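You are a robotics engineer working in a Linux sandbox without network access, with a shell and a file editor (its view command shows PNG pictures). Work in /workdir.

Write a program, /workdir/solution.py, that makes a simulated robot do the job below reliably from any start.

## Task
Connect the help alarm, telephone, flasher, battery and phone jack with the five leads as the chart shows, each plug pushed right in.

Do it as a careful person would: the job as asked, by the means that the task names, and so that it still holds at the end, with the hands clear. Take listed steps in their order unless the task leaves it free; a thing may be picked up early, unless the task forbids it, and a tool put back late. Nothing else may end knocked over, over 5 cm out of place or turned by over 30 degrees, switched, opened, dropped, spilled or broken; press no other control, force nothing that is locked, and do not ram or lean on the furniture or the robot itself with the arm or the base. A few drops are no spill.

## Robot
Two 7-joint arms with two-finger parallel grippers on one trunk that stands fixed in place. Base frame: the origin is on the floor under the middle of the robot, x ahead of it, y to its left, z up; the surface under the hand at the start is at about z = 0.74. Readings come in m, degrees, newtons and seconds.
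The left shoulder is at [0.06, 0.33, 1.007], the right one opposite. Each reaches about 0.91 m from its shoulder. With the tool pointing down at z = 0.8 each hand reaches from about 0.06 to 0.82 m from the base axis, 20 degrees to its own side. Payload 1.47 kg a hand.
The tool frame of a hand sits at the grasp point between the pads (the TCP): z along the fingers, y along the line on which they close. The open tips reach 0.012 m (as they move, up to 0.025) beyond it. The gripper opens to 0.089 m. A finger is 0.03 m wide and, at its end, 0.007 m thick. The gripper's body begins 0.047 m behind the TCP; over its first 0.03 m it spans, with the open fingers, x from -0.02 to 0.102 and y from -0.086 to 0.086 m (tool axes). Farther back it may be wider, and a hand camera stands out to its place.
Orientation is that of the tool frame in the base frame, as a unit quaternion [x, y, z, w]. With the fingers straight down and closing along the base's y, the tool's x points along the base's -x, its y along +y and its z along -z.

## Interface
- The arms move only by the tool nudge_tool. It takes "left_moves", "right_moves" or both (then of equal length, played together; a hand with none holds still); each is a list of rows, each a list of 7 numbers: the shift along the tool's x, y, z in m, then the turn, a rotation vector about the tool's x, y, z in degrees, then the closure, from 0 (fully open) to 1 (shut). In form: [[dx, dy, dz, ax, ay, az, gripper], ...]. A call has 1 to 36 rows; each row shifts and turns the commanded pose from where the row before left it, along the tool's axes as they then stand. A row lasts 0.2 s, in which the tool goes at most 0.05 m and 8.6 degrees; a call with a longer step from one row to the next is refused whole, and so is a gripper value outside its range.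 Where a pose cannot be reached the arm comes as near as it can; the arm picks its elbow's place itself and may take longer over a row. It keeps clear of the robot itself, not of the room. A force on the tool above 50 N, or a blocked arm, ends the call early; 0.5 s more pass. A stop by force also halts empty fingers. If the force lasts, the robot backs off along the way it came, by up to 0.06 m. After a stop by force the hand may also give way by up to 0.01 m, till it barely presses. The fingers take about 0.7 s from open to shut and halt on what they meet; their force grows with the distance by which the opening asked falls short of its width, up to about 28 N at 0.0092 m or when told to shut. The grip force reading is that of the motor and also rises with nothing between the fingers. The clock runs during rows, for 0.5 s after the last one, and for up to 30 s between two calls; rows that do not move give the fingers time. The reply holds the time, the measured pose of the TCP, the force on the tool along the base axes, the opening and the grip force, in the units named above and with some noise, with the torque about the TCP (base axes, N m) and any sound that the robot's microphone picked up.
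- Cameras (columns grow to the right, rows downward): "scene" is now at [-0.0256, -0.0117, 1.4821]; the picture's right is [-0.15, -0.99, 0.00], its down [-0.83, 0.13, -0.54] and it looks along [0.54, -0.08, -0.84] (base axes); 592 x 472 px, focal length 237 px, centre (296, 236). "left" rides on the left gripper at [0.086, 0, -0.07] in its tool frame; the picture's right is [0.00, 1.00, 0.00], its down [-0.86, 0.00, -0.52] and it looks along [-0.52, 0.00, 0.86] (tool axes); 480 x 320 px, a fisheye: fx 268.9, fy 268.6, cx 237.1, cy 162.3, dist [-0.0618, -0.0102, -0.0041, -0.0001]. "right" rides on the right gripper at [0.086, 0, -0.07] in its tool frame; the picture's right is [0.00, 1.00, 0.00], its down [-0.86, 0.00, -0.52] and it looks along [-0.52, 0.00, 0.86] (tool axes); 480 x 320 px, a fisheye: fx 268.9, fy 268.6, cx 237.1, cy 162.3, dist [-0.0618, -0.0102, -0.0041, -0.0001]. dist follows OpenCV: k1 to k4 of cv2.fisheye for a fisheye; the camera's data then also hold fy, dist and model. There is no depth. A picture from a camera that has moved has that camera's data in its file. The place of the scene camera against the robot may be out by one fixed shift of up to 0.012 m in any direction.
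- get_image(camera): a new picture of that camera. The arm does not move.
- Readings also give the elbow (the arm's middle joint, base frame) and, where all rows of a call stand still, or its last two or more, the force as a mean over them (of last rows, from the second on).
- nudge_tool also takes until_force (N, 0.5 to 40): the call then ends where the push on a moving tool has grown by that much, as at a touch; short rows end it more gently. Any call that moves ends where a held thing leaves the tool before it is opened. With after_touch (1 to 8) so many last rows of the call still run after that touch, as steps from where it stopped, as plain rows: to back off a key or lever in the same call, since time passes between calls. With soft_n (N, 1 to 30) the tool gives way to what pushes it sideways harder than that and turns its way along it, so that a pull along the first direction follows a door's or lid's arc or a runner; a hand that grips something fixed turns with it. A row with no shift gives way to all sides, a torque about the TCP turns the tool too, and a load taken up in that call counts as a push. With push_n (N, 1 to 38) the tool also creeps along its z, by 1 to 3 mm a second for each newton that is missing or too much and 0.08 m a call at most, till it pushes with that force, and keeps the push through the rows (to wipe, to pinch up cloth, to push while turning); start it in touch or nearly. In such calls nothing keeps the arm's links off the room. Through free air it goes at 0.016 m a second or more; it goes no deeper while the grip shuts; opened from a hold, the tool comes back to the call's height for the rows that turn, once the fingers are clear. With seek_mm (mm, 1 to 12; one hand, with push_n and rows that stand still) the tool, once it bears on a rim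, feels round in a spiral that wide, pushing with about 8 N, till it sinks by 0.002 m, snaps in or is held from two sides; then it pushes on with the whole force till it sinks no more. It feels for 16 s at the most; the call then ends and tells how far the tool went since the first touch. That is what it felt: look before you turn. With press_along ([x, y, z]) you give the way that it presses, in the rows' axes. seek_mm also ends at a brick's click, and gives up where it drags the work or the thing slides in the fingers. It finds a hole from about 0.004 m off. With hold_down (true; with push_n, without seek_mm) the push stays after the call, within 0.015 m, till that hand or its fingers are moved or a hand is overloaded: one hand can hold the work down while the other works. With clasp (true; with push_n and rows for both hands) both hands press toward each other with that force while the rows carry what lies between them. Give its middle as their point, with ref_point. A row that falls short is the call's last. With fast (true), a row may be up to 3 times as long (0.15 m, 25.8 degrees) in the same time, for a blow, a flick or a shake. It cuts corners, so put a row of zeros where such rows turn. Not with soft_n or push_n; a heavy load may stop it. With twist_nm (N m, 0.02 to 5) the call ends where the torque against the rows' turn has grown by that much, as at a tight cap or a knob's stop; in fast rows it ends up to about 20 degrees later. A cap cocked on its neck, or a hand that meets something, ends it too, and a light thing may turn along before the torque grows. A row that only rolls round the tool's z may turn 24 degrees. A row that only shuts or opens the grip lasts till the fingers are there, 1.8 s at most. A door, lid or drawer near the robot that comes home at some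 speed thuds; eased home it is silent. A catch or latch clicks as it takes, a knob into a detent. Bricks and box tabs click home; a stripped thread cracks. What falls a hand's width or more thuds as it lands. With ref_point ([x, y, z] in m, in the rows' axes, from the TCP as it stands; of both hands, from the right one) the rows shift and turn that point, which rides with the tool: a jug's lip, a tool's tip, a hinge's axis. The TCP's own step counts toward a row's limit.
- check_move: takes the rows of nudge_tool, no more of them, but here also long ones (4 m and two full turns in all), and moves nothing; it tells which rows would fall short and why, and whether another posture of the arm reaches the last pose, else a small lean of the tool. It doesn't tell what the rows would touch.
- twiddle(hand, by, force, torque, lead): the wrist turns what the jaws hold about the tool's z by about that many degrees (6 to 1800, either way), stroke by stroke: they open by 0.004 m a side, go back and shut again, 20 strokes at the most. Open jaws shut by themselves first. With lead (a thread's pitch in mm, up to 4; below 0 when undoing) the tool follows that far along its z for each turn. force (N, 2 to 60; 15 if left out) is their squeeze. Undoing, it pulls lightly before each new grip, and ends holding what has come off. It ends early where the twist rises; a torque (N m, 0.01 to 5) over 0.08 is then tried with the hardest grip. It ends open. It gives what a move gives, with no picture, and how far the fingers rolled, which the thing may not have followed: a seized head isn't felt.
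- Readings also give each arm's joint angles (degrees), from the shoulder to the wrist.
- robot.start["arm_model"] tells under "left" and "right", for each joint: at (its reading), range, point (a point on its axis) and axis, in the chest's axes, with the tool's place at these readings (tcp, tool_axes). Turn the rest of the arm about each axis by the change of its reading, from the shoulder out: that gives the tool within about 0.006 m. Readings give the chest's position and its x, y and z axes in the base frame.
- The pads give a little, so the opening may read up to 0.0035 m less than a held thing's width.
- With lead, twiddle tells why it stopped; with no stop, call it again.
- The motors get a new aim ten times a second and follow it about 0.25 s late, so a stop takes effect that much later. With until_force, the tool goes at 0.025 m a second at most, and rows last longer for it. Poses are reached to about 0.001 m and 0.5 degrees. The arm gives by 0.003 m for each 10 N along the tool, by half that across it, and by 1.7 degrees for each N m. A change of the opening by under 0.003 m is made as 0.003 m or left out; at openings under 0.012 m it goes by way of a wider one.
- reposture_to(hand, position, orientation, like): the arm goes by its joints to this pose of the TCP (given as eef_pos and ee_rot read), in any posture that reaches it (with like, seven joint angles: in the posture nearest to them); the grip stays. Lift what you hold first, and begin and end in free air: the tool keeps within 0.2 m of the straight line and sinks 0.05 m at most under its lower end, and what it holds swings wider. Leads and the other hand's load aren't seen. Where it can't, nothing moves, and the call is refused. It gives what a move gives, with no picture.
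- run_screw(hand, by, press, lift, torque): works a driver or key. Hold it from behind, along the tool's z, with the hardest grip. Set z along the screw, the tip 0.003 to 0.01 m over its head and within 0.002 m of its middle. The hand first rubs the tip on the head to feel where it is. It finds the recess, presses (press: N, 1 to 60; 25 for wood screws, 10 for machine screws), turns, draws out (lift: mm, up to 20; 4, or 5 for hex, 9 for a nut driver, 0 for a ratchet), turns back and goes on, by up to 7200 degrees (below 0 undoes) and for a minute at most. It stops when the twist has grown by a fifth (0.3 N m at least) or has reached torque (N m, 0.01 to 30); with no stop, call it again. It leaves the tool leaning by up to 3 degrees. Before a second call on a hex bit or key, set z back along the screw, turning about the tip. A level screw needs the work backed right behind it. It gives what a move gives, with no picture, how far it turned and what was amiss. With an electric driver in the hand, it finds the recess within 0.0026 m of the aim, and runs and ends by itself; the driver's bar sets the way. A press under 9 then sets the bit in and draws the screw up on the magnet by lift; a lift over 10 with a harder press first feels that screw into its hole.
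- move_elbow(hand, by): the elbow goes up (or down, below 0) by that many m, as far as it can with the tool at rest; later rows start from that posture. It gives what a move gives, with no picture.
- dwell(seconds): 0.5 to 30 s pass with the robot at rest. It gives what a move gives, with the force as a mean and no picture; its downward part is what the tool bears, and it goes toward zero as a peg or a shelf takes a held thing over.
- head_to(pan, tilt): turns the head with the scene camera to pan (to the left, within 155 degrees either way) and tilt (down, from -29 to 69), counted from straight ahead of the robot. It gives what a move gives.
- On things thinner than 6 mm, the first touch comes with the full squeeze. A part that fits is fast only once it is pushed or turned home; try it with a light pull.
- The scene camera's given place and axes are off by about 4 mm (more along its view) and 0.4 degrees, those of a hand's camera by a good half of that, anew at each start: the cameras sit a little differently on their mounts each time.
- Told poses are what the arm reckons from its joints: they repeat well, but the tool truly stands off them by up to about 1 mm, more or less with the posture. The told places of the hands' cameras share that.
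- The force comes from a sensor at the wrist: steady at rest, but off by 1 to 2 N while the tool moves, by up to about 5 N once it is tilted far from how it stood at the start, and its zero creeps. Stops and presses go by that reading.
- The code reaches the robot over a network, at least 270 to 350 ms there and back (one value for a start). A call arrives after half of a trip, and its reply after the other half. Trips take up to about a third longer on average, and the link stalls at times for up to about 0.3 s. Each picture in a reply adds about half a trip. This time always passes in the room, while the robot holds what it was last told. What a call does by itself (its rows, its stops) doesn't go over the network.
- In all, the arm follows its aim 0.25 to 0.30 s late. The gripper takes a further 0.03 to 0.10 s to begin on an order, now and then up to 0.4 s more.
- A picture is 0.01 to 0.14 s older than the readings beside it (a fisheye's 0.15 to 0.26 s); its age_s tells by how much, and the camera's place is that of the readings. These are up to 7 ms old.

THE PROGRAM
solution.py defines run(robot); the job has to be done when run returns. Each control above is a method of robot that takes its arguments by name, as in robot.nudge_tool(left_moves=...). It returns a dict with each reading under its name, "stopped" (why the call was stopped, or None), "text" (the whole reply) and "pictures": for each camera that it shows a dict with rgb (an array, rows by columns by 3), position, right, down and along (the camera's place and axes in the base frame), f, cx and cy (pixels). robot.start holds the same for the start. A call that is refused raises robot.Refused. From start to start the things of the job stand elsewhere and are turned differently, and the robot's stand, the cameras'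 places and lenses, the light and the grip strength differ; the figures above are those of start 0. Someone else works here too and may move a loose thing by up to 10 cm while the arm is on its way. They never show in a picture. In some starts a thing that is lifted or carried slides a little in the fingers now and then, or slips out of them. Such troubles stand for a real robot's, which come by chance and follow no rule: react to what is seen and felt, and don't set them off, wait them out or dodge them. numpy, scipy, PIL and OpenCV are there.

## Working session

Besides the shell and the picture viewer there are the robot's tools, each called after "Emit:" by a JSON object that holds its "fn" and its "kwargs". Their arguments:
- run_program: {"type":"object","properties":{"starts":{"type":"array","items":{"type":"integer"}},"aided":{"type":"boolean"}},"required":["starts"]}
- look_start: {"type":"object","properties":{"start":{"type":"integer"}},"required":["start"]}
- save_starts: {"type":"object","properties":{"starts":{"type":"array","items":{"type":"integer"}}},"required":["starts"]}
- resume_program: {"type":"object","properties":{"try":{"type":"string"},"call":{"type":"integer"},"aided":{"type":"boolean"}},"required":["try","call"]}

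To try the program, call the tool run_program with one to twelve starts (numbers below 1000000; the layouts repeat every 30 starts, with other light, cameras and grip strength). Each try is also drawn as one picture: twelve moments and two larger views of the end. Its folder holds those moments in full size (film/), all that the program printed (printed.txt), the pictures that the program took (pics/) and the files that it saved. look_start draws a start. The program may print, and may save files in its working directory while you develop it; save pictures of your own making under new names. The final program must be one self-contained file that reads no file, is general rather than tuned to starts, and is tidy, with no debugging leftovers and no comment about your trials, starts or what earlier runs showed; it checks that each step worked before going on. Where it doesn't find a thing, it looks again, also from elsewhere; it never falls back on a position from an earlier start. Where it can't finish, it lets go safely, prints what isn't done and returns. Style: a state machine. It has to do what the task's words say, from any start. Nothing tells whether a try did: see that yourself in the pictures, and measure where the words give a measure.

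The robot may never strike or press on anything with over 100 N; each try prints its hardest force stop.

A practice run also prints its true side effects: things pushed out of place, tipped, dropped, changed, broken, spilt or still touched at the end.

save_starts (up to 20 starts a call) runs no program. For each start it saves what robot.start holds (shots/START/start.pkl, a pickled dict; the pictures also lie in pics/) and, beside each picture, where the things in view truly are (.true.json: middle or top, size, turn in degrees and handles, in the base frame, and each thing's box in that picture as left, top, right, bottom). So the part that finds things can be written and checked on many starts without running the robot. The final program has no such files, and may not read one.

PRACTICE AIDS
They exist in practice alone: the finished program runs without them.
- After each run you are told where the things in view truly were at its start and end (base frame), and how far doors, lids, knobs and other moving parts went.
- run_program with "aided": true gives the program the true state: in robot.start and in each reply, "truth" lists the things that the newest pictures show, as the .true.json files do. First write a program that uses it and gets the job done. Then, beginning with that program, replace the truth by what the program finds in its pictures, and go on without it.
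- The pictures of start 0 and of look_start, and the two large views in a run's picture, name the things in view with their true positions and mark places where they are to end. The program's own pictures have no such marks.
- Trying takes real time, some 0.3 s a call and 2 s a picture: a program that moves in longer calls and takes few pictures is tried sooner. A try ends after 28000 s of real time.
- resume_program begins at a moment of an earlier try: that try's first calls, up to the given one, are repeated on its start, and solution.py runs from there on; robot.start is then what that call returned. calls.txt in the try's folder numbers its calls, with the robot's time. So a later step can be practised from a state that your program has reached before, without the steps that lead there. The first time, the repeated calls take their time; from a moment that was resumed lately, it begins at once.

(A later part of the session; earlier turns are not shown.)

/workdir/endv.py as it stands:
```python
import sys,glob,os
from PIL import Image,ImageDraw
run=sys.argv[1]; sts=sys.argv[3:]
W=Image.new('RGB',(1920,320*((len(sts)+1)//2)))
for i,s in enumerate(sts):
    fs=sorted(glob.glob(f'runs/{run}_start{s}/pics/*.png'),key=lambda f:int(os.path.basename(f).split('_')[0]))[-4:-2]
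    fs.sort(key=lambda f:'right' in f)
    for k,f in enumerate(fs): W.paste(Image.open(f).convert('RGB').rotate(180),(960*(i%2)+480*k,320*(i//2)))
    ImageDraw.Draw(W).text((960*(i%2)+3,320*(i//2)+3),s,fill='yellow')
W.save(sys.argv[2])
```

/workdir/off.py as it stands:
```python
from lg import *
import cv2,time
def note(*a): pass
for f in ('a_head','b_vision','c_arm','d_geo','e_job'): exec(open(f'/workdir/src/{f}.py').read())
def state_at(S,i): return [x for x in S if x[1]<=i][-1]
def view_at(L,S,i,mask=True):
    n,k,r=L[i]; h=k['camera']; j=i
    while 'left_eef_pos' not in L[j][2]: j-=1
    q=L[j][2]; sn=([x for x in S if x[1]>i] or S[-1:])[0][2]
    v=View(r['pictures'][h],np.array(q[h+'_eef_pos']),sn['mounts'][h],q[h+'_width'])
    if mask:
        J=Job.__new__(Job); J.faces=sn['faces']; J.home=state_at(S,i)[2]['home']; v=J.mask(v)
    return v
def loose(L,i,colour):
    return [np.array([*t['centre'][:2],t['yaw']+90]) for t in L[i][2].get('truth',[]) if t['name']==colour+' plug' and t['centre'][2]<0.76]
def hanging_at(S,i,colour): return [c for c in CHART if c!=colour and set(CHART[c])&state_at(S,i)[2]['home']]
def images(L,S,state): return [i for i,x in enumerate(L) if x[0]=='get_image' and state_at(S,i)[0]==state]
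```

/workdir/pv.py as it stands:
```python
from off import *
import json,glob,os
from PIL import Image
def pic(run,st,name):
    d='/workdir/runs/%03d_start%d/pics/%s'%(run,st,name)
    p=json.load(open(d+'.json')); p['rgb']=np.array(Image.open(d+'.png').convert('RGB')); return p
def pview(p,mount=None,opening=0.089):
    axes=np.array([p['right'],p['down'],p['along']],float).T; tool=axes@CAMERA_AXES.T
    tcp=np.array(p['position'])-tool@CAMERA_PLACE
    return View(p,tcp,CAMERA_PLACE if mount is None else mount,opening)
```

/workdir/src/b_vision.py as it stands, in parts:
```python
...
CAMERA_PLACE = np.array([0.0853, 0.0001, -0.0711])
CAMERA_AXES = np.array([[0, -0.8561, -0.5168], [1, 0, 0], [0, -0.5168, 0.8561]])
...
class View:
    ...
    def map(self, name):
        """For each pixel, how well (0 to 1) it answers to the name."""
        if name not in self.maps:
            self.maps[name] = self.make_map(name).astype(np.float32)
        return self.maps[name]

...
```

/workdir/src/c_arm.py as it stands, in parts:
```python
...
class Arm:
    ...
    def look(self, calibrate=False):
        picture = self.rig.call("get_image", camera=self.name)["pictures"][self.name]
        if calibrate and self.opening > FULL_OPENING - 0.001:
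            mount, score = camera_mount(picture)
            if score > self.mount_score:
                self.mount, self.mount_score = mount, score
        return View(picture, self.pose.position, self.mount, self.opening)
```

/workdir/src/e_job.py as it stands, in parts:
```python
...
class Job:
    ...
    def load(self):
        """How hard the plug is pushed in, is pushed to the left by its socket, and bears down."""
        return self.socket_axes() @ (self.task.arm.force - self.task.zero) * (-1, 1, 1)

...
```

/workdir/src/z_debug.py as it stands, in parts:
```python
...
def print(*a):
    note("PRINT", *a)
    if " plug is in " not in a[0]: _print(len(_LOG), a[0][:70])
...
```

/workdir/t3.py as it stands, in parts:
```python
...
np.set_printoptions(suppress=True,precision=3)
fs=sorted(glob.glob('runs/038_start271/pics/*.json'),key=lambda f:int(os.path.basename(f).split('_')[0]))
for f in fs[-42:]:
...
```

Emit:
{"fn": "run_program", "kwargs": {"starts": [330,333,334,336,337,339,340,341,342,344,346,349]}}

```text
start 330: the program ran to its end; ended at 973 s after 423 calls; force stops 0; side effects: none; picture: runs/041_start330/film.png
truly, at the start (base frame, m): grey lead middle [0.36, 0.093, 0.744]; grey plug middle [0.466, 0.172, 0.746], turned -75.0 degrees; grey plug middle [0.491, 0.075, 0.746], turned -75.0 degrees; blue lead middle [0.322, 0.147, 0.743]; blue plug middle [0.436, 0.214, 0.746], turned -82.0 degrees; blue plug middle [0.45, 0.115, 0.746], turned -82.0 degrees; yellow lead middle [0.4, -0.333, 0.743]; yellow plug middle [0.532, -0.319, 0.746], turned -106.0 degrees; yellow plug middle [0.504, -0.415, 0.746], turned -106.0 degrees; red lead middle [0.404, -0.056, 0.743]; red plug middle [0.508, 0.024, 0.746], turned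 -76.0 degrees; red plug middle [0.532, -0.074, 0.746], turned -72.0 degrees; black lead middle [0.379, -0.169, 0.744]; black plug middle [0.438, -0.053, 0.746], turned -52.0 degrees; black plug middle [0.506, -0.131, 0.746], turned -51.0 degrees; big button telephone middle [0.634, 0.197, 0.795], turned -78.0 degrees
truly, at the end (base frame, m): grey lead middle [0.446, 0.181, 0.756]; grey plug middle [0.534, 0.336, 0.776], turned -84.0 degrees; grey plug middle [0.556, 0.045, 0.776], turned -83.0 degrees; blue lead middle [0.44, 0.07, 0.757]; blue plug middle [0.549, 0.179, 0.776], turned -78.0 degrees; blue plug middle [0.562, -0.006, 0.776], turned -83.0 degrees; yellow lead middle [0.489, -0.219, 0.761]; yellow plug middle [0.57, -0.058, 0.776], turned -82.0 degrees; yellow plug middle [0.608, -0.351, 0.776], turned -84.0 degrees; red lead middle [0.461, -0.169, 0.755]; red plug middle [0.574, -0.11, 0.776], turned -83.0 degrees; red plug middle [0.583, -0.19, 0.776], turned -83.0 degrees; black lead middle [0.484, -0.336, 0.756]; black plug middle [0.589, -0.246, 0.776], turned -83.0 degrees; black plug middle [0.611, -0.407, 0.776], turned -84.0 degrees; big button telephone middle [0.634, 0.197, 0.795], turned -78.0 degrees
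the yellow plug is in BELL of the flasher
the black plug is in POWER of the flasher
the red plug is in 12 V of the battery
PICK: the black plug does not lie right in the fingers
the black plug is in 5 V of the battery
the red plug is in POWER of the help alarm
the yellow plug is in BELL of the help alarm
the blue plug is in PHONE of the help alarm
the grey plug is in LINE of the phone jack
the blue plug is in LINE of the telephone
the grey plug is in LINE of the help alarm

start 333: the program ran to its end; ended at 931 s after 405 calls; force stops 0; side effects: none; picture: runs/041_start333/film.png
truly, at the start (base frame, m): grey lead middle [0.486, 0.185, 0.743]; grey plug middle [0.615, 0.213, 0.746], turned -100.0 degrees; grey plug middle [0.598, 0.114, 0.746], turned -100.0 degrees; blue lead middle [0.54, 0.335, 0.743]; blue plug middle [0.671, 0.358, 0.746], turned -102.0 degrees; blue plug middle [0.65, 0.261, 0.746], turned -102.0 degrees; yellow lead middle [0.309, -0.196, 0.74]; yellow plug middle [0.441, -0.204, 0.746], turned -115.0 degrees; yellow plug middle [0.399, -0.293, 0.746], turned -115.0 degrees; red lead middle [0.492, 0.043, 0.743]; red plug middle [0.62, 0.068, 0.746], turned -102.0 degrees; red plug middle [0.6, -0.03, 0.746], turned -101.0 degrees; black lead middle [0.391, -0.037, 0.743]; black plug middle [0.522, -0.043, 0.746], turned -109.0 degrees; black plug middle [0.479, -0.132, 0.746], turned -116.0 degrees
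truly, at the end (base frame, m): grey lead middle [0.609, 0.265, 0.758]; grey plug middle [0.74, 0.38, 0.776], turned -104.0 degrees; grey plug middle [0.677, 0.105, 0.776], turned -103.0 degrees; blue lead middle [0.579, 0.18, 0.756]; blue plug middle [0.714, 0.237, 0.776], turned -106.0 degrees; blue plug middle [0.666, 0.054, 0.776], turned -104.0 degrees; yellow lead middle [0.525, -0.126, 0.76]; yellow plug middle [0.655, 0.003, 0.776], turned -102.0 degrees; yellow plug middle [0.586, -0.295, 0.776], turned -103.0 degrees; red lead middle [0.518, -0.078, 0.755]; red plug middle [0.641, -0.047, 0.776], turned -103.0 degrees; red plug middle [0.63, -0.142, 0.776], turned -99.0 degrees; black lead middle [0.483, -0.243, 0.757]; black plug middle [0.62, -0.197, 0.776], turned -99.0 degrees; black plug middle [0.572, -0.349, 0.776], turned -103.0 degrees; big button telephone middle [0.797, 0.213, 0.795], turned -106.0 degrees
the grey plug is in LINE of the help alarm
the yellow plug is in BELL of the flasher
the black plug is in POWER of the flasher
the black plug is in 5 V of the battery
the red plug is in 12 V of the battery
the red plug is in POWER of the help alarm
the yellow plug is in BELL of the help alarm
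the blue plug is in PHONE of the help alarm
the blue plug is in LINE of the telephone
the grey plug is in LINE of the phone jack

start 334: the program ran to its end; ended at 1229 s after 522 calls; force stops 0; side effects: none; picture: runs/041_start334/film.png
truly, at the start (base frame, m): grey lead middle [0.41, 0.15, 0.743]; grey plug middle [0.543, 0.199, 0.746], turned -86.0 degrees; grey plug middle [0.521, 0.103, 0.746], turned -86.0 degrees; blue lead middle [0.446, 0.37, 0.743]; blue plug middle [0.578, 0.372, 0.746], turned -112.0 degrees; blue plug middle [0.542, 0.279, 0.746], turned -112.0 degrees; yellow lead middle [0.367, -0.174, 0.743]; yellow plug middle [0.495, -0.165, 0.746], turned -108.0 degrees; yellow plug middle [0.472, -0.261, 0.746], turned -112.0 degrees; red lead middle [0.416, 0.017, 0.743]; red plug middle [0.541, 0.043, 0.746], turned -100.0 degrees; red plug middle [0.528, -0.054, 0.746], turned -101.0 degrees; black lead middle [0.337, -0.061, 0.741]; black plug middle [0.461, 0.011, 0.746], turned -77.0 degrees; black plug middle [0.449, -0.094, 0.747], turned -77.0 degrees; big button telephone middle [0.737, 0.228, 0.795], turned -81.0 degrees
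truly, at the end (base frame, m): grey lead middle [0.567, 0.235, 0.756]; grey plug middle [0.673, 0.369, 0.776], turned -97.0 degrees; grey plug middle [0.66, 0.083, 0.776], turned -97.0 degrees; blue lead middle [0.535, 0.123, 0.757]; blue plug middle [0.652, 0.214, 0.776], turned -80.0 degrees; blue plug middle [0.654, 0.032, 0.776], turned -97.0 degrees; yellow lead middle [0.523, -0.165, 0.758]; yellow plug middle [0.648, -0.02, 0.776], turned -95.0 degrees; yellow plug middle [0.589, -0.317, 0.776], turned -97.0 degrees; red lead middle [0.513, -0.107, 0.756]; red plug middle [0.64, -0.071, 0.776], turned -97.0 degrees; red plug middle [0.624, -0.161, 0.776], turned -94.0 degrees; black lead middle [0.509, -0.235, 0.759]; black plug middle [0.619, -0.217, 0.776], turned -95.0 degrees; black plug middle [0.579, -0.373, 0.776], turned -98.0 degrees; big button telephone middle [0.737, 0.228, 0.795], turned -81.0 degrees
the yellow plug is in BELL of the flasher
the grey plug is in LINE of the help alarm
PICK: the black plug does not lie right in the fingers
the black plug is in POWER of the flasher
the red plug is in 12 V of the battery
the black plug is in 5 V of the battery
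CARRY: the left arm has no way on
the yellow plug is in BELL of the help alarm
the red plug is in POWER of the help alarm
the blue plug is in PHONE of the help alarm
the blue plug is in LINE of the telephone
the grey plug is in LINE of the phone jack

start 336: the program ran to its end; ended at 941 s after 418 calls; force stops 0; side effects: none; picture: runs/041_start336/film.png
truly, at the start (base frame, m): grey lead middle [0.317, 0.118, 0.743]; grey plug middle [0.449, 0.131, 0.746], turned -107.0 degrees; grey plug middle [0.42, 0.034, 0.747], turned -105.0 degrees; blue lead middle [0.341, 0.241, 0.743]; blue plug middle [0.467, 0.279, 0.746], turned -95.0 degrees; blue plug middle [0.458, 0.18, 0.746], turned -95.0 degrees; yellow lead middle [0.306, -0.353, 0.743]; yellow plug middle [0.401, -0.26, 0.746], turned -67.0 degrees; yellow plug middle [0.439, -0.352, 0.746], turned -67.0 degrees; red lead middle [0.39, 0.015, 0.743]; red plug middle [0.506, 0.075, 0.746], turned -85.0 degrees; red plug middle [0.515, -0.024, 0.746], turned -85.0 degrees; black lead middle [0.366, -0.19, 0.743]; black plug middle [0.464, -0.104, 0.746], turned -71.0 degrees; black plug middle [0.496, -0.198, 0.746], turned -71.0 degrees; backup power pack middle [0.661, -0.151, 0.784], turned -88.0 degrees
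truly, at the end (base frame, m): grey lead middle [0.473, 0.261, 0.758]; grey plug middle [0.574, 0.411, 0.776], turned -92.0 degrees; grey plug middle [0.571, 0.124, 0.776], turned -91.0 degrees; blue lead middle [0.468, 0.188, 0.759]; blue plug middle [0.579, 0.248, 0.776], turned -85.0 degrees; blue plug middle [0.571, 0.072, 0.776], turned -91.0 degrees; yellow lead middle [0.462, -0.127, 0.76]; yellow plug middle [0.571, 0.019, 0.776], turned -90.0 degrees; yellow plug middle [0.55, -0.28, 0.776], turned -92.0 degrees; red lead middle [0.45, -0.073, 0.755]; red plug middle [0.569, -0.032, 0.776], turned -90.0 degrees; red plug middle [0.566, -0.127, 0.776], turned -88.0 degrees; black lead middle [0.441, -0.249, 0.756]; black plug middle [0.569, -0.183, 0.776], turned -88.0 degrees; black plug middle [0.545, -0.336, 0.776], turned -92.0 degrees; big button telephone middle [0.665, 0.256, 0.795], turned -85.0 degrees
the blue plug is in LINE of the telephone
the yellow plug is in BELL of the flasher
the black plug is in POWER of the flasher
the black plug is in 5 V of the battery
the red plug is in 12 V of the battery
the red plug is in POWER of the help alarm
the blue plug is in PHONE of the help alarm
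the grey plug is in LINE of the phone jack
the grey plug is in LINE of the help alarm
the yellow plug is in BELL of the help alarm

start 337: the program ran to its end; ended at 996 s after 434 calls; force stops 0; side effects: none; picture: runs/041_start337/film.png
truly, at the start (base frame, m): grey lead middle [0.452, 0.106, 0.744]; grey plug middle [0.553, 0.19, 0.746], turned -72.0 degrees; grey plug middle [0.584, 0.095, 0.746], turned -73.0 degrees; blue lead middle [0.443, 0.352, 0.743]; blue plug middle [0.575, 0.353, 0.746], turned -112.0 degrees; blue plug middle [0.538, 0.26, 0.746], turned -112.0 degrees; yellow lead middle [0.406, -0.158, 0.745]; yellow plug middle [0.537, -0.148, 0.746], turned -107.0 degrees; yellow plug middle [0.511, -0.242, 0.746], turned -106.0 degrees; red lead middle [0.444, 0.036, 0.743]; red plug middle [0.574, 0.04, 0.747], turned -111.0 degrees; red plug middle [0.54, -0.054, 0.746], turned -111.0 degrees; black lead middle [0.392, -0.165, 0.743]; black plug middle [0.504, -0.104, 0.747], turned -83.0 degrees; black plug middle [0.52, -0.196, 0.746], turned -81.0 degrees
truly, at the end (base frame, m): grey lead middle [0.6, 0.196, 0.765]; grey plug middle [0.685, 0.37, 0.776], turned -94.0 degrees; grey plug middle [0.653, 0.09, 0.776], turned -92.0 degrees; blue lead middle [0.549, 0.131, 0.758]; blue plug middle [0.682, 0.211, 0.776], turned -80.0 degrees; blue plug middle [0.651, 0.038, 0.776], turned -93.0 degrees; yellow lead middle [0.544, -0.161, 0.756]; yellow plug middle [0.649, -0.014, 0.776], turned -92.0 degrees; yellow plug middle [0.631, -0.319, 0.776], turned -95.0 degrees; red lead middle [0.564, -0.035, 0.76]; red plug middle [0.644, -0.065, 0.776], turned -95.0 degrees; red plug middle [0.619,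 -0.16, 0.776], turned -94.0 degrees; black lead middle [0.503, -0.294, 0.756]; black plug middle [0.615, -0.217, 0.776], turned -93.0 degrees; black plug middle [0.624, -0.375, 0.776], turned -95.0 degrees; backup power pack middle [0.71, -0.195, 0.784], turned -94.0 degrees
the grey plug is in LINE of the help alarm
the yellow plug is in BELL of the flasher
the black plug is in POWER of the flasher
the black plug is in 5 V of the battery
the red plug is in 12 V of the battery
the red plug is in POWER of the help alarm
the yellow plug is in BELL of the help alarm
the blue plug is in PHONE of the help alarm
the blue plug is in LINE of the telephone
the grey plug is in LINE of the phone jack

start 339: the program ran to its end; ended at 1308 s after 529 calls; force stops 0; side effects: none; picture: runs/041_start339/film.png
truly, at the start (base frame, m): grey lead middle [0.418, 0.135, 0.742]; grey plug middle [0.531, 0.133, 0.747], turned -120.0 degrees; grey plug middle [0.531, 0.049, 0.747], turned -115.0 degrees; blue lead middle [0.472, 0.369, 0.742]; blue plug middle [0.604, 0.377, 0.746], turned -109.0 degrees; blue plug middle [0.572, 0.282, 0.746], turned -109.0 degrees; yellow lead middle [0.379, -0.204, 0.742]; yellow plug middle [0.487, -0.134, 0.746], turned -82.0 degrees; yellow plug middle [0.511, -0.221, 0.746], turned -75.0 degrees; red lead middle [0.491, 0.129, 0.743]; red plug middle [0.608, 0.195, 0.746], turned -84.0 degrees; red plug middle [0.614, 0.09, 0.746], turned -84.0 degrees; black lead middle [0.488, -0.06, 0.743]; black plug middle [0.604, -0.001, 0.746], turned -85.0 degrees; black plug middle [0.612, -0.1, 0.746], turned -86.0 degrees; backup power pack middle [0.737, -0.19, 0.784], turned -107.0 degrees
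truly, at the end (base frame, m): grey lead middle [0.632, 0.25, 0.754]; grey plug middle [0.74, 0.39, 0.776], turned -98.0 degrees; grey plug middle [0.721, 0.109, 0.776], turned -98.0 degrees; blue lead middle [0.591, 0.165, 0.756]; blue plug middle [0.697, 0.25, 0.776], turned -94.0 degrees; blue plug middle [0.714, 0.058, 0.776], turned -100.0 degrees; yellow lead middle [0.57, -0.122, 0.755]; yellow plug middle [0.707, 0.006, 0.776], turned -98.0 degrees; yellow plug middle [0.618, -0.29, 0.776], turned -101.0 degrees; red lead middle [0.575, -0.032, 0.756]; red plug middle [0.696, -0.045, 0.776], turned -99.0 degrees; red plug middle [0.657, -0.136, 0.776], turned -108.0 degrees; black lead middle [0.51, -0.238, 0.756]; black plug middle [0.64, -0.189, 0.776], turned -107.0 degrees; black plug middle [0.606, -0.345, 0.776], turned -101.0 degrees; big button telephone middle [0.784, 0.243, 0.795], turned -94.0 degrees
the yellow plug is in BELL of the flasher
the black plug is in POWER of the flasher
the black plug is in 5 V of the battery
the yellow plug is in BELL of the help alarm
the grey plug is in LINE of the phone jack
the red plug is in 12 V of the battery
the red plug is in POWER of the help alarm
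the blue plug is in PHONE of the help alarm
the blue plug is in LINE of the telephone
LAND: the left hand did not get where it was sent (stopped in row 11 (left hand): the force on the tool changed by as much as was asked; the commanded pose now lies on the row's line, as far along as the tool got)
LAND: the left hand did not get where it was sent (stopped in row 14 (left hand): the force on the tool changed by as much as was asked; the commanded pose now lies on the row's line, as far along as the tool got)
the grey plug is in LINE of the help alarm

start 340: the program ran to its end; ended at 973 s after 433 calls; force stops 0; side effects: none; picture: runs/041_start340/film.png
truly, at the start (base frame, m): grey lead middle [0.373, 0.23, 0.743]; grey plug middle [0.504, 0.231, 0.746], turned -113.0 degrees; grey plug middle [0.469, 0.137, 0.746], turned -112.0 degrees; blue lead middle [0.361, 0.349, 0.744]; blue plug middle [0.475, 0.426, 0.746], turned -71.0 degrees; blue plug middle [0.486, 0.321, 0.746], turned -78.0 degrees; yellow lead middle [0.451, -0.302, 0.743]; yellow plug middle [0.584, -0.296, 0.746], turned -110.0 degrees; yellow plug middle [0.55, -0.39, 0.746], turned -110.0 degrees; red lead middle [0.444, 0.023, 0.743]; red plug middle [0.554, 0.093, 0.746], turned -80.0 degrees; red plug middle [0.571, -0.006, 0.746], turned -80.0 degrees; black lead middle [0.435, -0.153, 0.743]; black plug middle [0.556, -0.102, 0.746], turned -90.0 degrees; black plug middle [0.556, -0.202, 0.746], turned -90.0 degrees; backup power pack middle [0.725, -0.15, 0.784], turned -92.0 degrees
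truly, at the end (base frame, m): grey lead middle [0.492, 0.257, 0.756]; grey plug middle [0.568, 0.408, 0.776], turned -86.0 degrees; grey plug middle [0.617, 0.132, 0.776], turned -83.0 degrees; blue lead middle [0.484, 0.152, 0.757]; blue plug middle [0.574, 0.262, 0.776], turned -81.0 degrees; blue plug middle [0.624, 0.081, 0.776], turned -83.0 degrees; yellow lead middle [0.539, -0.137, 0.761]; yellow plug middle [0.631, 0.029, 0.776], turned -82.0 degrees; yellow plug middle [0.637, -0.281, 0.776], turned -84.0 degrees; red lead middle [0.515, -0.078, 0.755]; red plug middle [0.635, -0.023, 0.776], turned -83.0 degrees; red plug middle [0.633, -0.118, 0.776], turned -92.0 degrees; black lead middle [0.533, -0.223, 0.759]; black plug middle [0.63, -0.174, 0.776], turned -92.0 degrees; black plug middle [0.64, -0.336, 0.776], turned -86.0 degrees; big button telephone middle [0.66, 0.276, 0.795], turned -81.0 degrees
the black plug is in POWER of the flasher
the black plug is in 5 V of the battery
the red plug is in 12 V of the battery
the red plug is in POWER of the help alarm
the grey plug is in LINE of the help alarm
the yellow plug is in BELL of the help alarm
the yellow plug is in BELL of the flasher
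the blue plug is in PHONE of the help alarm
the blue plug is in LINE of the telephone
the grey plug is in LINE of the phone jack

start 341: the program ran to its end; ended at 1363 s after 568 calls; force stops 0; side effects: none; picture: runs/041_start341/film.png
truly, at the start (base frame, m): grey lead middle [0.375, 0.027, 0.743]; grey plug middle [0.449, 0.137, 0.746], turned -56.0 degrees; grey plug middle [0.504, 0.053, 0.746], turned -55.0 degrees; blue lead middle [0.351, 0.205, 0.743]; blue plug middle [0.431, 0.311, 0.746], turned -59.0 degrees; blue plug middle [0.482, 0.225, 0.746], turned -59.0 degrees; yellow lead middle [0.249, -0.324, 0.737]; yellow plug middle [0.342, -0.231, 0.746], turned -68.0 degrees; yellow plug middle [0.38, -0.323, 0.746], turned -69.0 degrees; red lead middle [0.323, -0.102, 0.743]; red plug middle [0.432, -0.021, 0.747], turned -73.0 degrees; red plug middle [0.448, -0.125, 0.746], turned -80.0 degrees; black lead middle [0.355, -0.325, 0.743]; black plug middle [0.416, -0.209, 0.746], turned -50.0 degrees; black plug middle [0.48, -0.286, 0.746], turned -50.0 degrees; backup power pack middle [0.645, -0.255, 0.784], turned -88.0 degrees
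truly, at the end (base frame, m): grey lead middle [0.446, 0.158, 0.759]; grey plug middle [0.546, 0.305, 0.776], turned -90.0 degrees; grey plug middle [0.547, 0.017, 0.776], turned -86.0 degrees; blue lead middle [0.43, 0.056, 0.756]; blue plug middle [0.543, 0.148, 0.776], turned -88.0 degrees; blue plug middle [0.551, -0.035, 0.776], turned -86.0 degrees; yellow lead middle [0.454, -0.24, 0.759]; yellow plug middle [0.555, -0.087, 0.776], turned -85.0 degrees; yellow plug middle [0.551, -0.387, 0.776], turned -90.0 degrees; red lead middle [0.436, -0.195, 0.756]; red plug middle [0.557, -0.139, 0.776], turned -86.0 degrees; red plug middle [0.551, -0.231, 0.776], turned -88.0 degrees; black lead middle [0.434, -0.363, 0.757]; black plug middle [0.553, -0.287, 0.776], turned -88.0 degrees; black plug middle [0.549, -0.443, 0.776], turned -90.0 degrees; big button telephone middle [0.629, 0.151, 0.795], turned -88.0 degrees
the yellow plug is in BELL of the flasher
the black plug is in POWER of the flasher
the black plug is in 5 V of the battery
the red plug is in 12 V of the battery
CARRY: the left arm has no way on
CARRY: the left arm has no way on
HOVER: the yellow plug is out of reach
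CARRY: the left arm has no way on
CARRY: the right arm has no way on
the yellow plug is in BELL of the help alarm
the red plug is in POWER of the help alarm
the grey plug is in LINE of the help alarm
the blue plug is in PHONE of the help alarm
the blue plug is in LINE of the telephone
the grey plug is in LINE of the phone jack

start 342: the program ran to its end; ended at 1258 s after 539 calls; force stops 0; side effects: none; picture: runs/041_start342/film.png
truly, at the start (base frame, m): grey lead middle [0.502, 0.165, 0.744]; grey plug middle [0.633, 0.183, 0.746], turned -104.0 degrees; grey plug middle [0.608, 0.086, 0.746], turned -104.0 degrees; blue lead middle [0.533, 0.346, 0.743]; blue plug middle [0.66, 0.384, 0.746], turned -95.0 degrees; blue plug middle [0.651, 0.285, 0.746], turned -95.0 degrees; yellow lead middle [0.359, -0.214, 0.743]; yellow plug middle [0.486, -0.174, 0.747], turned -92.0 degrees; yellow plug middle [0.476, -0.272, 0.746], turned -95.0 degrees; red lead middle [0.505, 0.088, 0.743]; red plug middle [0.626, 0.136, 0.746], turned -91.0 degrees; red plug middle [0.625, 0.036, 0.746], turned -91.0 degrees; black lead middle [0.46, -0.178, 0.743]; black plug middle [0.564, -0.099, 0.746], turned -76.0 degrees; black plug middle [0.589, -0.196, 0.746], turned -76.0 degrees
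truly, at the end (base frame, m): grey lead middle [0.632, 0.241, 0.757]; grey plug middle [0.768, 0.345, 0.776], turned -104.0 degrees; grey plug middle [0.701, 0.087, 0.776], turned -112.0 degrees; blue lead middle [0.586, 0.153, 0.757]; blue plug middle [0.718, 0.206, 0.776], turned -97.0 degrees; blue plug middle [0.682, 0.038, 0.776], turned -112.0 degrees; yellow lead middle [0.544, -0.152, 0.756]; yellow plug middle [0.663, -0.01, 0.776], turned -110.0 degrees; yellow plug middle [0.594, -0.325, 0.776], turned -105.0 degrees; red lead middle [0.545, -0.065, 0.756]; red plug middle [0.642, -0.057, 0.776], turned -112.0 degrees; red plug middle [0.643, -0.177, 0.776], turned -99.0 degrees; black lead middle [0.53, -0.232, 0.76]; black plug middle [0.635, -0.232, 0.776], turned -99.0 degrees; black plug middle [0.578, -0.378, 0.776], turned -106.0 degrees; big button telephone middle [0.804, 0.196, 0.795], turned -97.0 degrees
the yellow plug is in BELL of the flasher
the black plug is in POWER of the flasher
the black plug is in 5 V of the battery
the yellow plug is in BELL of the help alarm
the red plug is in 12 V of the battery
the red plug is in POWER of the help alarm
the grey plug is in LINE of the phone jack
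the blue plug is in PHONE of the help alarm
the blue plug is in LINE of the telephone
LAND: something lies beside the grey plug
LAND: something lies beside the grey plug
CARRY: the left hand did not get where it was sent (stopped in row 3 (left hand): the force on the tool changed by as much as was asked; the commanded pose now lies on the row's line, as far along as the tool got)
the grey plug is in LINE of the help alarm

start 344: the program ran to its end; ended at 1050 s after 468 calls; force stops 0; side effects: none; picture: runs/041_start344/film.png
truly, at the start (base frame, m): grey lead middle [0.309, 0.096, 0.743]; grey plug middle [0.435, 0.136, 0.746], turned -94.0 degrees; grey plug middle [0.427, 0.036, 0.746], turned -94.0 degrees; blue lead middle [0.337, 0.296, 0.743]; blue plug middle [0.453, 0.359, 0.746], turned -84.0 degrees; blue plug middle [0.464, 0.259, 0.746], turned -84.0 degrees; yellow lead middle [0.294, -0.361, 0.74]; yellow plug middle [0.415, -0.306, 0.746], turned -87.0 degrees; yellow plug middle [0.419, -0.404, 0.746], turned -87.0 degrees; red lead middle [0.406, -0.028, 0.743]; red plug middle [0.527, 0.033, 0.746], turned -91.0 degrees; red plug middle [0.525, -0.067, 0.746], turned -91.0 degrees; black lead middle [0.299, -0.18, 0.741]; black plug middle [0.417, -0.124, 0.746], turned -87.0 degrees; black plug middle [0.422, -0.223, 0.746], turned -87.0 degrees; big button telephone middle [0.638, 0.208, 0.795], turned -84.0 degrees
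truly, at the end (base frame, m): grey lead middle [0.474, 0.188, 0.757]; grey plug middle [0.542, 0.353, 0.776], turned -86.0 degrees; grey plug middle [0.597, 0.079, 0.776], turned -92.0 degrees; blue lead middle [0.46, 0.129, 0.757]; blue plug middle [0.552, 0.199, 0.776], turned -85.0 degrees; blue plug middle [0.594, 0.028, 0.776], turned -94.0 degrees; yellow lead middle [0.494, -0.177, 0.757]; yellow plug middle [0.592, -0.025, 0.776], turned -92.0 degrees; yellow plug middle [0.58, -0.338, 0.776], turned -87.0 degrees; red lead middle [0.476, -0.164, 0.758]; red plug middle [0.587, -0.076, 0.776], turned -92.0 degrees; red plug middle [0.581, -0.176, 0.776], turned -92.0 degrees; black lead middle [0.464, -0.305, 0.756]; black plug middle [0.579, -0.232, 0.776], turned -93.0 degrees; black plug middle [0.581, -0.394, 0.776], turned -87.0 degrees; big button telephone middle [0.638, 0.208, 0.795], turned -84.0 degrees
the grey plug is in LINE of the help alarm
the red plug is in 12 V of the battery
the yellow plug is in BELL of the help alarm
the yellow plug is in BELL of the flasher
the black plug is in POWER of the flasher
the black plug is in 5 V of the battery
the red plug is in POWER of the help alarm
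the grey plug is in LINE of the phone jack
the blue plug is in PHONE of the help alarm
the blue plug is in LINE of the telephone

start 346: the program ran to its end; ended at 1583 s after 664 calls; force stops 0; side effects: none; picture: runs/041_start346/film.png
truly, at the start (base frame, m): grey lead middle [0.34, 0.101, 0.743]; grey plug middle [0.466, 0.13, 0.746], turned -95.0 degrees; grey plug middle [0.458, 0.038, 0.746], turned -101.0 degrees; blue lead middle [0.37, 0.282, 0.743]; blue plug middle [0.499, 0.308, 0.746], turned -101.0 degrees; blue plug middle [0.481, 0.21, 0.746], turned -101.0 degrees; yellow lead middle [0.408, -0.369, 0.743]; yellow plug middle [0.539, -0.394, 0.746], turned -123.0 degrees; yellow plug middle [0.484, -0.478, 0.746], turned -123.0 degrees; red lead middle [0.394, -0.027, 0.743]; red plug middle [0.523, 0.0, 0.746], turned -101.0 degrees; red plug middle [0.503, -0.098, 0.746], turned -101.0 degrees; black lead middle [0.345, -0.208, 0.743]; black plug middle [0.471, -0.174, 0.746], turned -98.0 degrees; black plug middle [0.458, -0.273, 0.746], turned -98.0 degrees; backup power pack middle [0.667, -0.253, 0.784], turned -90.0 degrees
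truly, at the end (base frame, m): grey lead middle [0.471, 0.175, 0.756]; grey plug middle [0.583, 0.31, 0.776], turned -91.0 degrees; grey plug middle [0.566, 0.033, 0.776], turned -92.0 degrees; blue lead middle [0.45, 0.073, 0.757]; blue plug middle [0.569, 0.168, 0.776], turned -81.0 degrees; blue plug middle [0.565, -0.019, 0.776], turned -92.0 degrees; yellow lead middle [0.486, -0.225, 0.774]; yellow plug middle [0.588, -0.382, 0.776], turned -90.0 degrees; yellow plug middle [0.564, -0.072, 0.776], turned 91.0 degrees; red lead middle [0.449, -0.182, 0.755]; red plug middle [0.561, -0.124, 0.776], turned -91.0 degrees; red plug middle [0.574, -0.224, 0.776], turned -90.0 degrees; black lead middle [0.463, -0.362, 0.755]; black plug middle [0.573, -0.281, 0.776], turned -90.0 degrees; black plug middle [0.586, -0.438, 0.776], turned -90.0 degrees; big button telephone middle [0.655, 0.181, 0.795], turned -81.0 degrees
the black plug is in POWER of the flasher
the yellow plug is in BELL of the flasher
the black plug is in 5 V of the battery
the red plug is in 12 V of the battery
the red plug is in POWER of the help alarm
the grey plug is in LINE of the help alarm
REGRIP: the fingers do not hold the yellow plug alone (0.0000 m)
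CARRY: the left arm has no way on
CARRY: the left arm has no way on
CARRY: the left arm has no way on
the blue plug is in PHONE of the help alarm
the blue plug is in LINE of the telephone
CARRY: the left arm has no way on
the grey plug is in LINE of the phone jack
the yellow plug is in BELL of the help alarm

start 349: the program ran to its end; ended at 1158 s after 506 calls; force stops 0; side effects: none; picture: runs/041_start349/film.png
truly, at the start (base frame, m): grey lead middle [0.534, 0.237, 0.743]; grey plug middle [0.665, 0.223, 0.746], turned -119.0 degrees; grey plug middle [0.617, 0.135, 0.746], turned -119.0 degrees; blue lead middle [0.557, 0.382, 0.743]; blue plug middle [0.682, 0.425, 0.746], turned -94.0 degrees; blue plug middle [0.676, 0.325, 0.746], turned -94.0 degrees; yellow lead middle [0.372, -0.097, 0.741]; yellow plug middle [0.501, -0.123, 0.746], turned -123.0 degrees; yellow plug middle [0.448, -0.206, 0.746], turned -123.0 degrees; red lead middle [0.499, 0.087, 0.743]; red plug middle [0.629, 0.078, 0.746], turned -116.0 degrees; red plug middle [0.585, -0.011, 0.746], turned -116.0 degrees; black lead middle [0.461, -0.109, 0.743]; black plug middle [0.591, -0.124, 0.746], turned -119.0 degrees; black plug middle [0.542, -0.211, 0.746], turned -119.0 degrees; backup power pack middle [0.712, -0.18, 0.784], turned -101.0 degrees
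truly, at the end (base frame, m): grey lead middle [0.622, 0.268, 0.756]; grey plug middle [0.76, 0.379, 0.776], turned -103.0 degrees; grey plug middle [0.681, 0.11, 0.776], turned -101.0 degrees; blue lead middle [0.59, 0.179, 0.756]; blue plug middle [0.733, 0.237, 0.776], turned -103.0 degrees; blue plug middle [0.672, 0.058, 0.776], turned -100.0 degrees; yellow lead middle [0.541, -0.128, 0.76]; yellow plug middle [0.663, 0.007, 0.776], turned -99.0 degrees; yellow plug middle [0.609, -0.297, 0.776], turned -103.0 degrees; red lead middle [0.522, -0.064, 0.756]; red plug middle [0.652, -0.044, 0.776], turned -100.0 degrees; red plug middle [0.626, -0.134, 0.776], turned -102.0 degrees; black lead middle [0.489, -0.251, 0.756]; black plug middle [0.615, -0.189, 0.776], turned -101.0 degrees; black plug middle [0.594, -0.351, 0.776], turned -103.0 degrees; backup power pack middle [0.712, -0.18, 0.784], turned -101.0 degrees
the yellow plug is in BELL of the flasher
the black plug is in POWER of the flasher
the yellow plug is in BELL of the help alarm
the black plug is in 5 V of the battery
the red plug is in 12 V of the battery
the red plug is in POWER of the help alarm
the grey plug is in LINE of the help alarm
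the blue plug is in PHONE of the help alarm
the blue plug is in LINE of the telephone
the grey plug is in LINE of the phone jack
```

```bash
cd /workdir; cat > ep.py <<'EOF'
from pv import *
import sys
run,st=int(sys.argv[1]),int(sys.argv[2]); d='runs/%03d_start%d/'%(run,st)
fs=[f for f in sorted(glob.glob(d+'pics/*.json'),key=lambda f:int(os.path.basename(f).split('_')[0])) if not os.path.basename(f).startswith('000')]
out=''; 
for l in open(d+'calls.txt'):
    n,t,_,c=l.split()[:4]
    if c=='get_image':
        f=fs.pop(0); p=json.load(open(f)); axes=np.array([p['right'],p['down'],p['along']],float).T; tool=axes@CAMERA_AXES.T
        tcp=np.array(p['position'])-tool@CAMERA_PLACE; b=os.path.basename(f)
        if tcp[2]>0.95: out+='S'
        else: out+=('\n' if tcp[2]>0.83 else ' ')+'[%s p%s %.3f %.3f %.3f %.0f] '%(n,b[:5],*tcp,np.degrees(np.arctan2(-tool[1,0],-tool[0,0])))
    else: out+=c[0].replace('n','.')
L=out.split('\n'); a,b=map(int,sys.argv[3:5]) if len(sys.argv)>3 else (0,99)
print('\n'.join(L[a:b]))
EOF
for a in "41 341 5 13" "41 334 7 11" "41 346 7 22" "40 302 9 15"; do echo == $a; python3 ep.py $a; done; python3 endv.py 041 tmp.png 330 333 334 336 337 339; python3 endv.py 041 tmp2.png 340 341 342 344 346 349
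```

```text
== 41 341 5 13
[175 p210_l 0.337 -0.243 0.844 66] ... [179 p215_l 0.338 -0.240 0.768 68] . [181 p217_l 0.341 -0.233 0.768 68] ......rr.SS.SSrr..
[200 p238_l 0.326 -0.268 0.842 68] .. [203 p241_l 0.328 -0.267 0.767 69] ......rr.SS.SSr..
[221 p261_r 0.319 -0.286 0.843 70] .r.SS.SSrr..
[234 p275_l 0.326 -0.269 0.845 71] ........rr.SS.SSr..
[254 p297_r 0.314 -0.310 0.842 74] ... [258 p302_r 0.314 -0.308 0.767 76] .......r.SS.SSrr..
[277 p322_r 0.412 -0.196 0.842 30] ... [281 p326_r 0.412 -0.196 0.767 32] ... [285 p331_r 0.505 -0.087 0.798 3] r..... [292 p338_r 0.505 -0.087 0.798 3] ...................rr.SS.SSrr..
[324 p372_l 0.430 -0.029 0.843 47] .... [329 p377_l 0.433 -0.025 0.769 47] ... [333 p381_l 0.514 -0.142 0.798 4] r.... [339 p388_l 0.514 -0.142 0.798 4] .................rr.SS.SSr..
[368 p418_l 0.494 0.048 0.843 27] .. [371 p421_l 0.498 0.049 0.768 26] ... [375 p425_l 0.504 0.014 0.797 5] r..... [382 p432_l 0.504 0.014 0.797 5] .................rr.SS.SSrr..
== 41 334 7 11
[248 p289_l 0.474 -0.165 0.844 74] ... [252 p293_l 0.474 -0.161 0.769 75] ......rr.SS.SSrr..
[271 p314_l 0.464 -0.203 0.843 61] r.r..
[277 p320_l 0.456 -0.219 0.844 63] .........rr.SS.SSrr..
[299 p344_r 0.540 -0.126 0.842 26] ... [303 p348_r 0.542 -0.124 0.767 26] ... [307 p353_r 0.603 -0.016 0.796 -7] r...... [315 p361_r 0.603 -0.016 0.797 -7] ..................rr.SS.SSrr..
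== 41 346 7 22
[226 p264_l 0.446 0.038 0.842 -12] .. [229 p268_l 0.451 0.038 0.768 -10] . [231 p270_l 0.448 0.040 0.768 -10] ... [235 p274_l 0.513 0.031 0.799 0] r.... [241 p281_l 0.513 0.031 0.799 0] ...............rr.SS.SSr..
[268 p309_r 0.551 -0.344 0.843 28] .
[270 p311_r 0.550 -0.343 0.843 16] .. [273 p315_r 0.549 -0.343 0.768 25] . [275 p317_r 0.554 -0.340 0.767 25] .......r.SS.SSrr..
[294 p337_l 0.490 -0.194 0.842 75] .. [297 p341_l 0.487 -0.190 0.767 70] ... [301 p345_l 0.516 -0.073 0.796 -0] r.... [307 p351_l 0.516 -0.073 0.796 -0] ....................rr.SS.SSr..
[339 p385_r 0.498 -0.117 0.840 30] .........r.SS.SSrr..
[360 p407_l 0.347 -0.238 0.843 75] ... [364 p412_l 0.347 -0.235 0.768 72] ......rr.SS.SSrr..
[383 p432_l 0.342 -0.263 0.842 77] ... [387 p436_l 0.341 -0.261 0.767 76] . [389 p438_l 0.341 -0.257 0.767 76] ......rr.SS.SSrr..
[408 p458_l 0.344 -0.262 0.844 88] ........rr.SS.SSrr..
[429 p480_r 0.469 0.212 0.841 -9] .. [432 p483_r 0.471 0.212 0.766 -10] ... [436 p488_r 0.520 -0.018 0.795 -1] r..... [443 p495_r 0.520 -0.018 0.795 -1] ...............rr.SS.SSr..
[470 p523_l 0.457 0.129 0.843 -1] .. [473 p526_l 0.456 0.130 0.767 -4] .......r.SS.SSr..
[491 p545_l 0.481 0.266 0.843 54] .. [494 p548_l 0.482 0.268 0.768 55] . [496 p550_l 0.484 0.271 0.768 55] ... [500 p554_l 0.525 0.160 0.798 9] r...... [508 p562_l 0.525 0.160 0.799 9] ................rr.SS.SSr..
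[536 p591_l 0.511 0.208 0.842 18] ... [540 p595_l 0.512 0.208 0.768 18] .......r.SS.SSr..
[558 p614_l 0.514 0.266 0.843 32] ... [562 p618_l 0.514 0.265 0.768 32] ... [566 p622_l 0.538 0.311 0.797 -1] ............r.SS.SSr..
[589 p646_r 0.365 -0.308 0.843 120] ... [593 p650_r 0.363 -0.303 0.768 124] .......r.SS.SSrr..
[612 p670_l 0.442 -0.198 0.844 52] ... [616 p674_l 0.439 -0.194 0.768 52] ... [620 p678_l 0.518 -0.071 0.798 -1] . [622 p680_l 0.522 -0.071 0.798 -1] r.... [628 p686_l 0.522 -0.071 0.798 -1] ............................rr.SS.SS
== 40 302 9 15
[339 p385_l 0.385 0.440 0.842 61] ... [343 p389_l 0.386 0.443 0.767 61] ... [347 p394_l 0.424 0.338 0.797 7] r....... [356 p403_l 0.424 0.338 0.797 7] ...............rr.SS.SSr..
[383 p431_l 0.397 0.269 0.845 68] .... [388 p436_l 0.399 0.273 0.769 68] ......r.SS.SSr..
[405 p454_l 0.381 0.232 0.844 59] .r..
[410 p459_l 0.375 0.219 0.844 61] .........r.SS.SSr..
[430 p480_l 0.394 0.354 0.843 42] ... [434 p485_l 0.396 0.358 0.767 42] ... [438 p489_l 0.434 0.492 0.797 4] ..................................r.SS.SS
```

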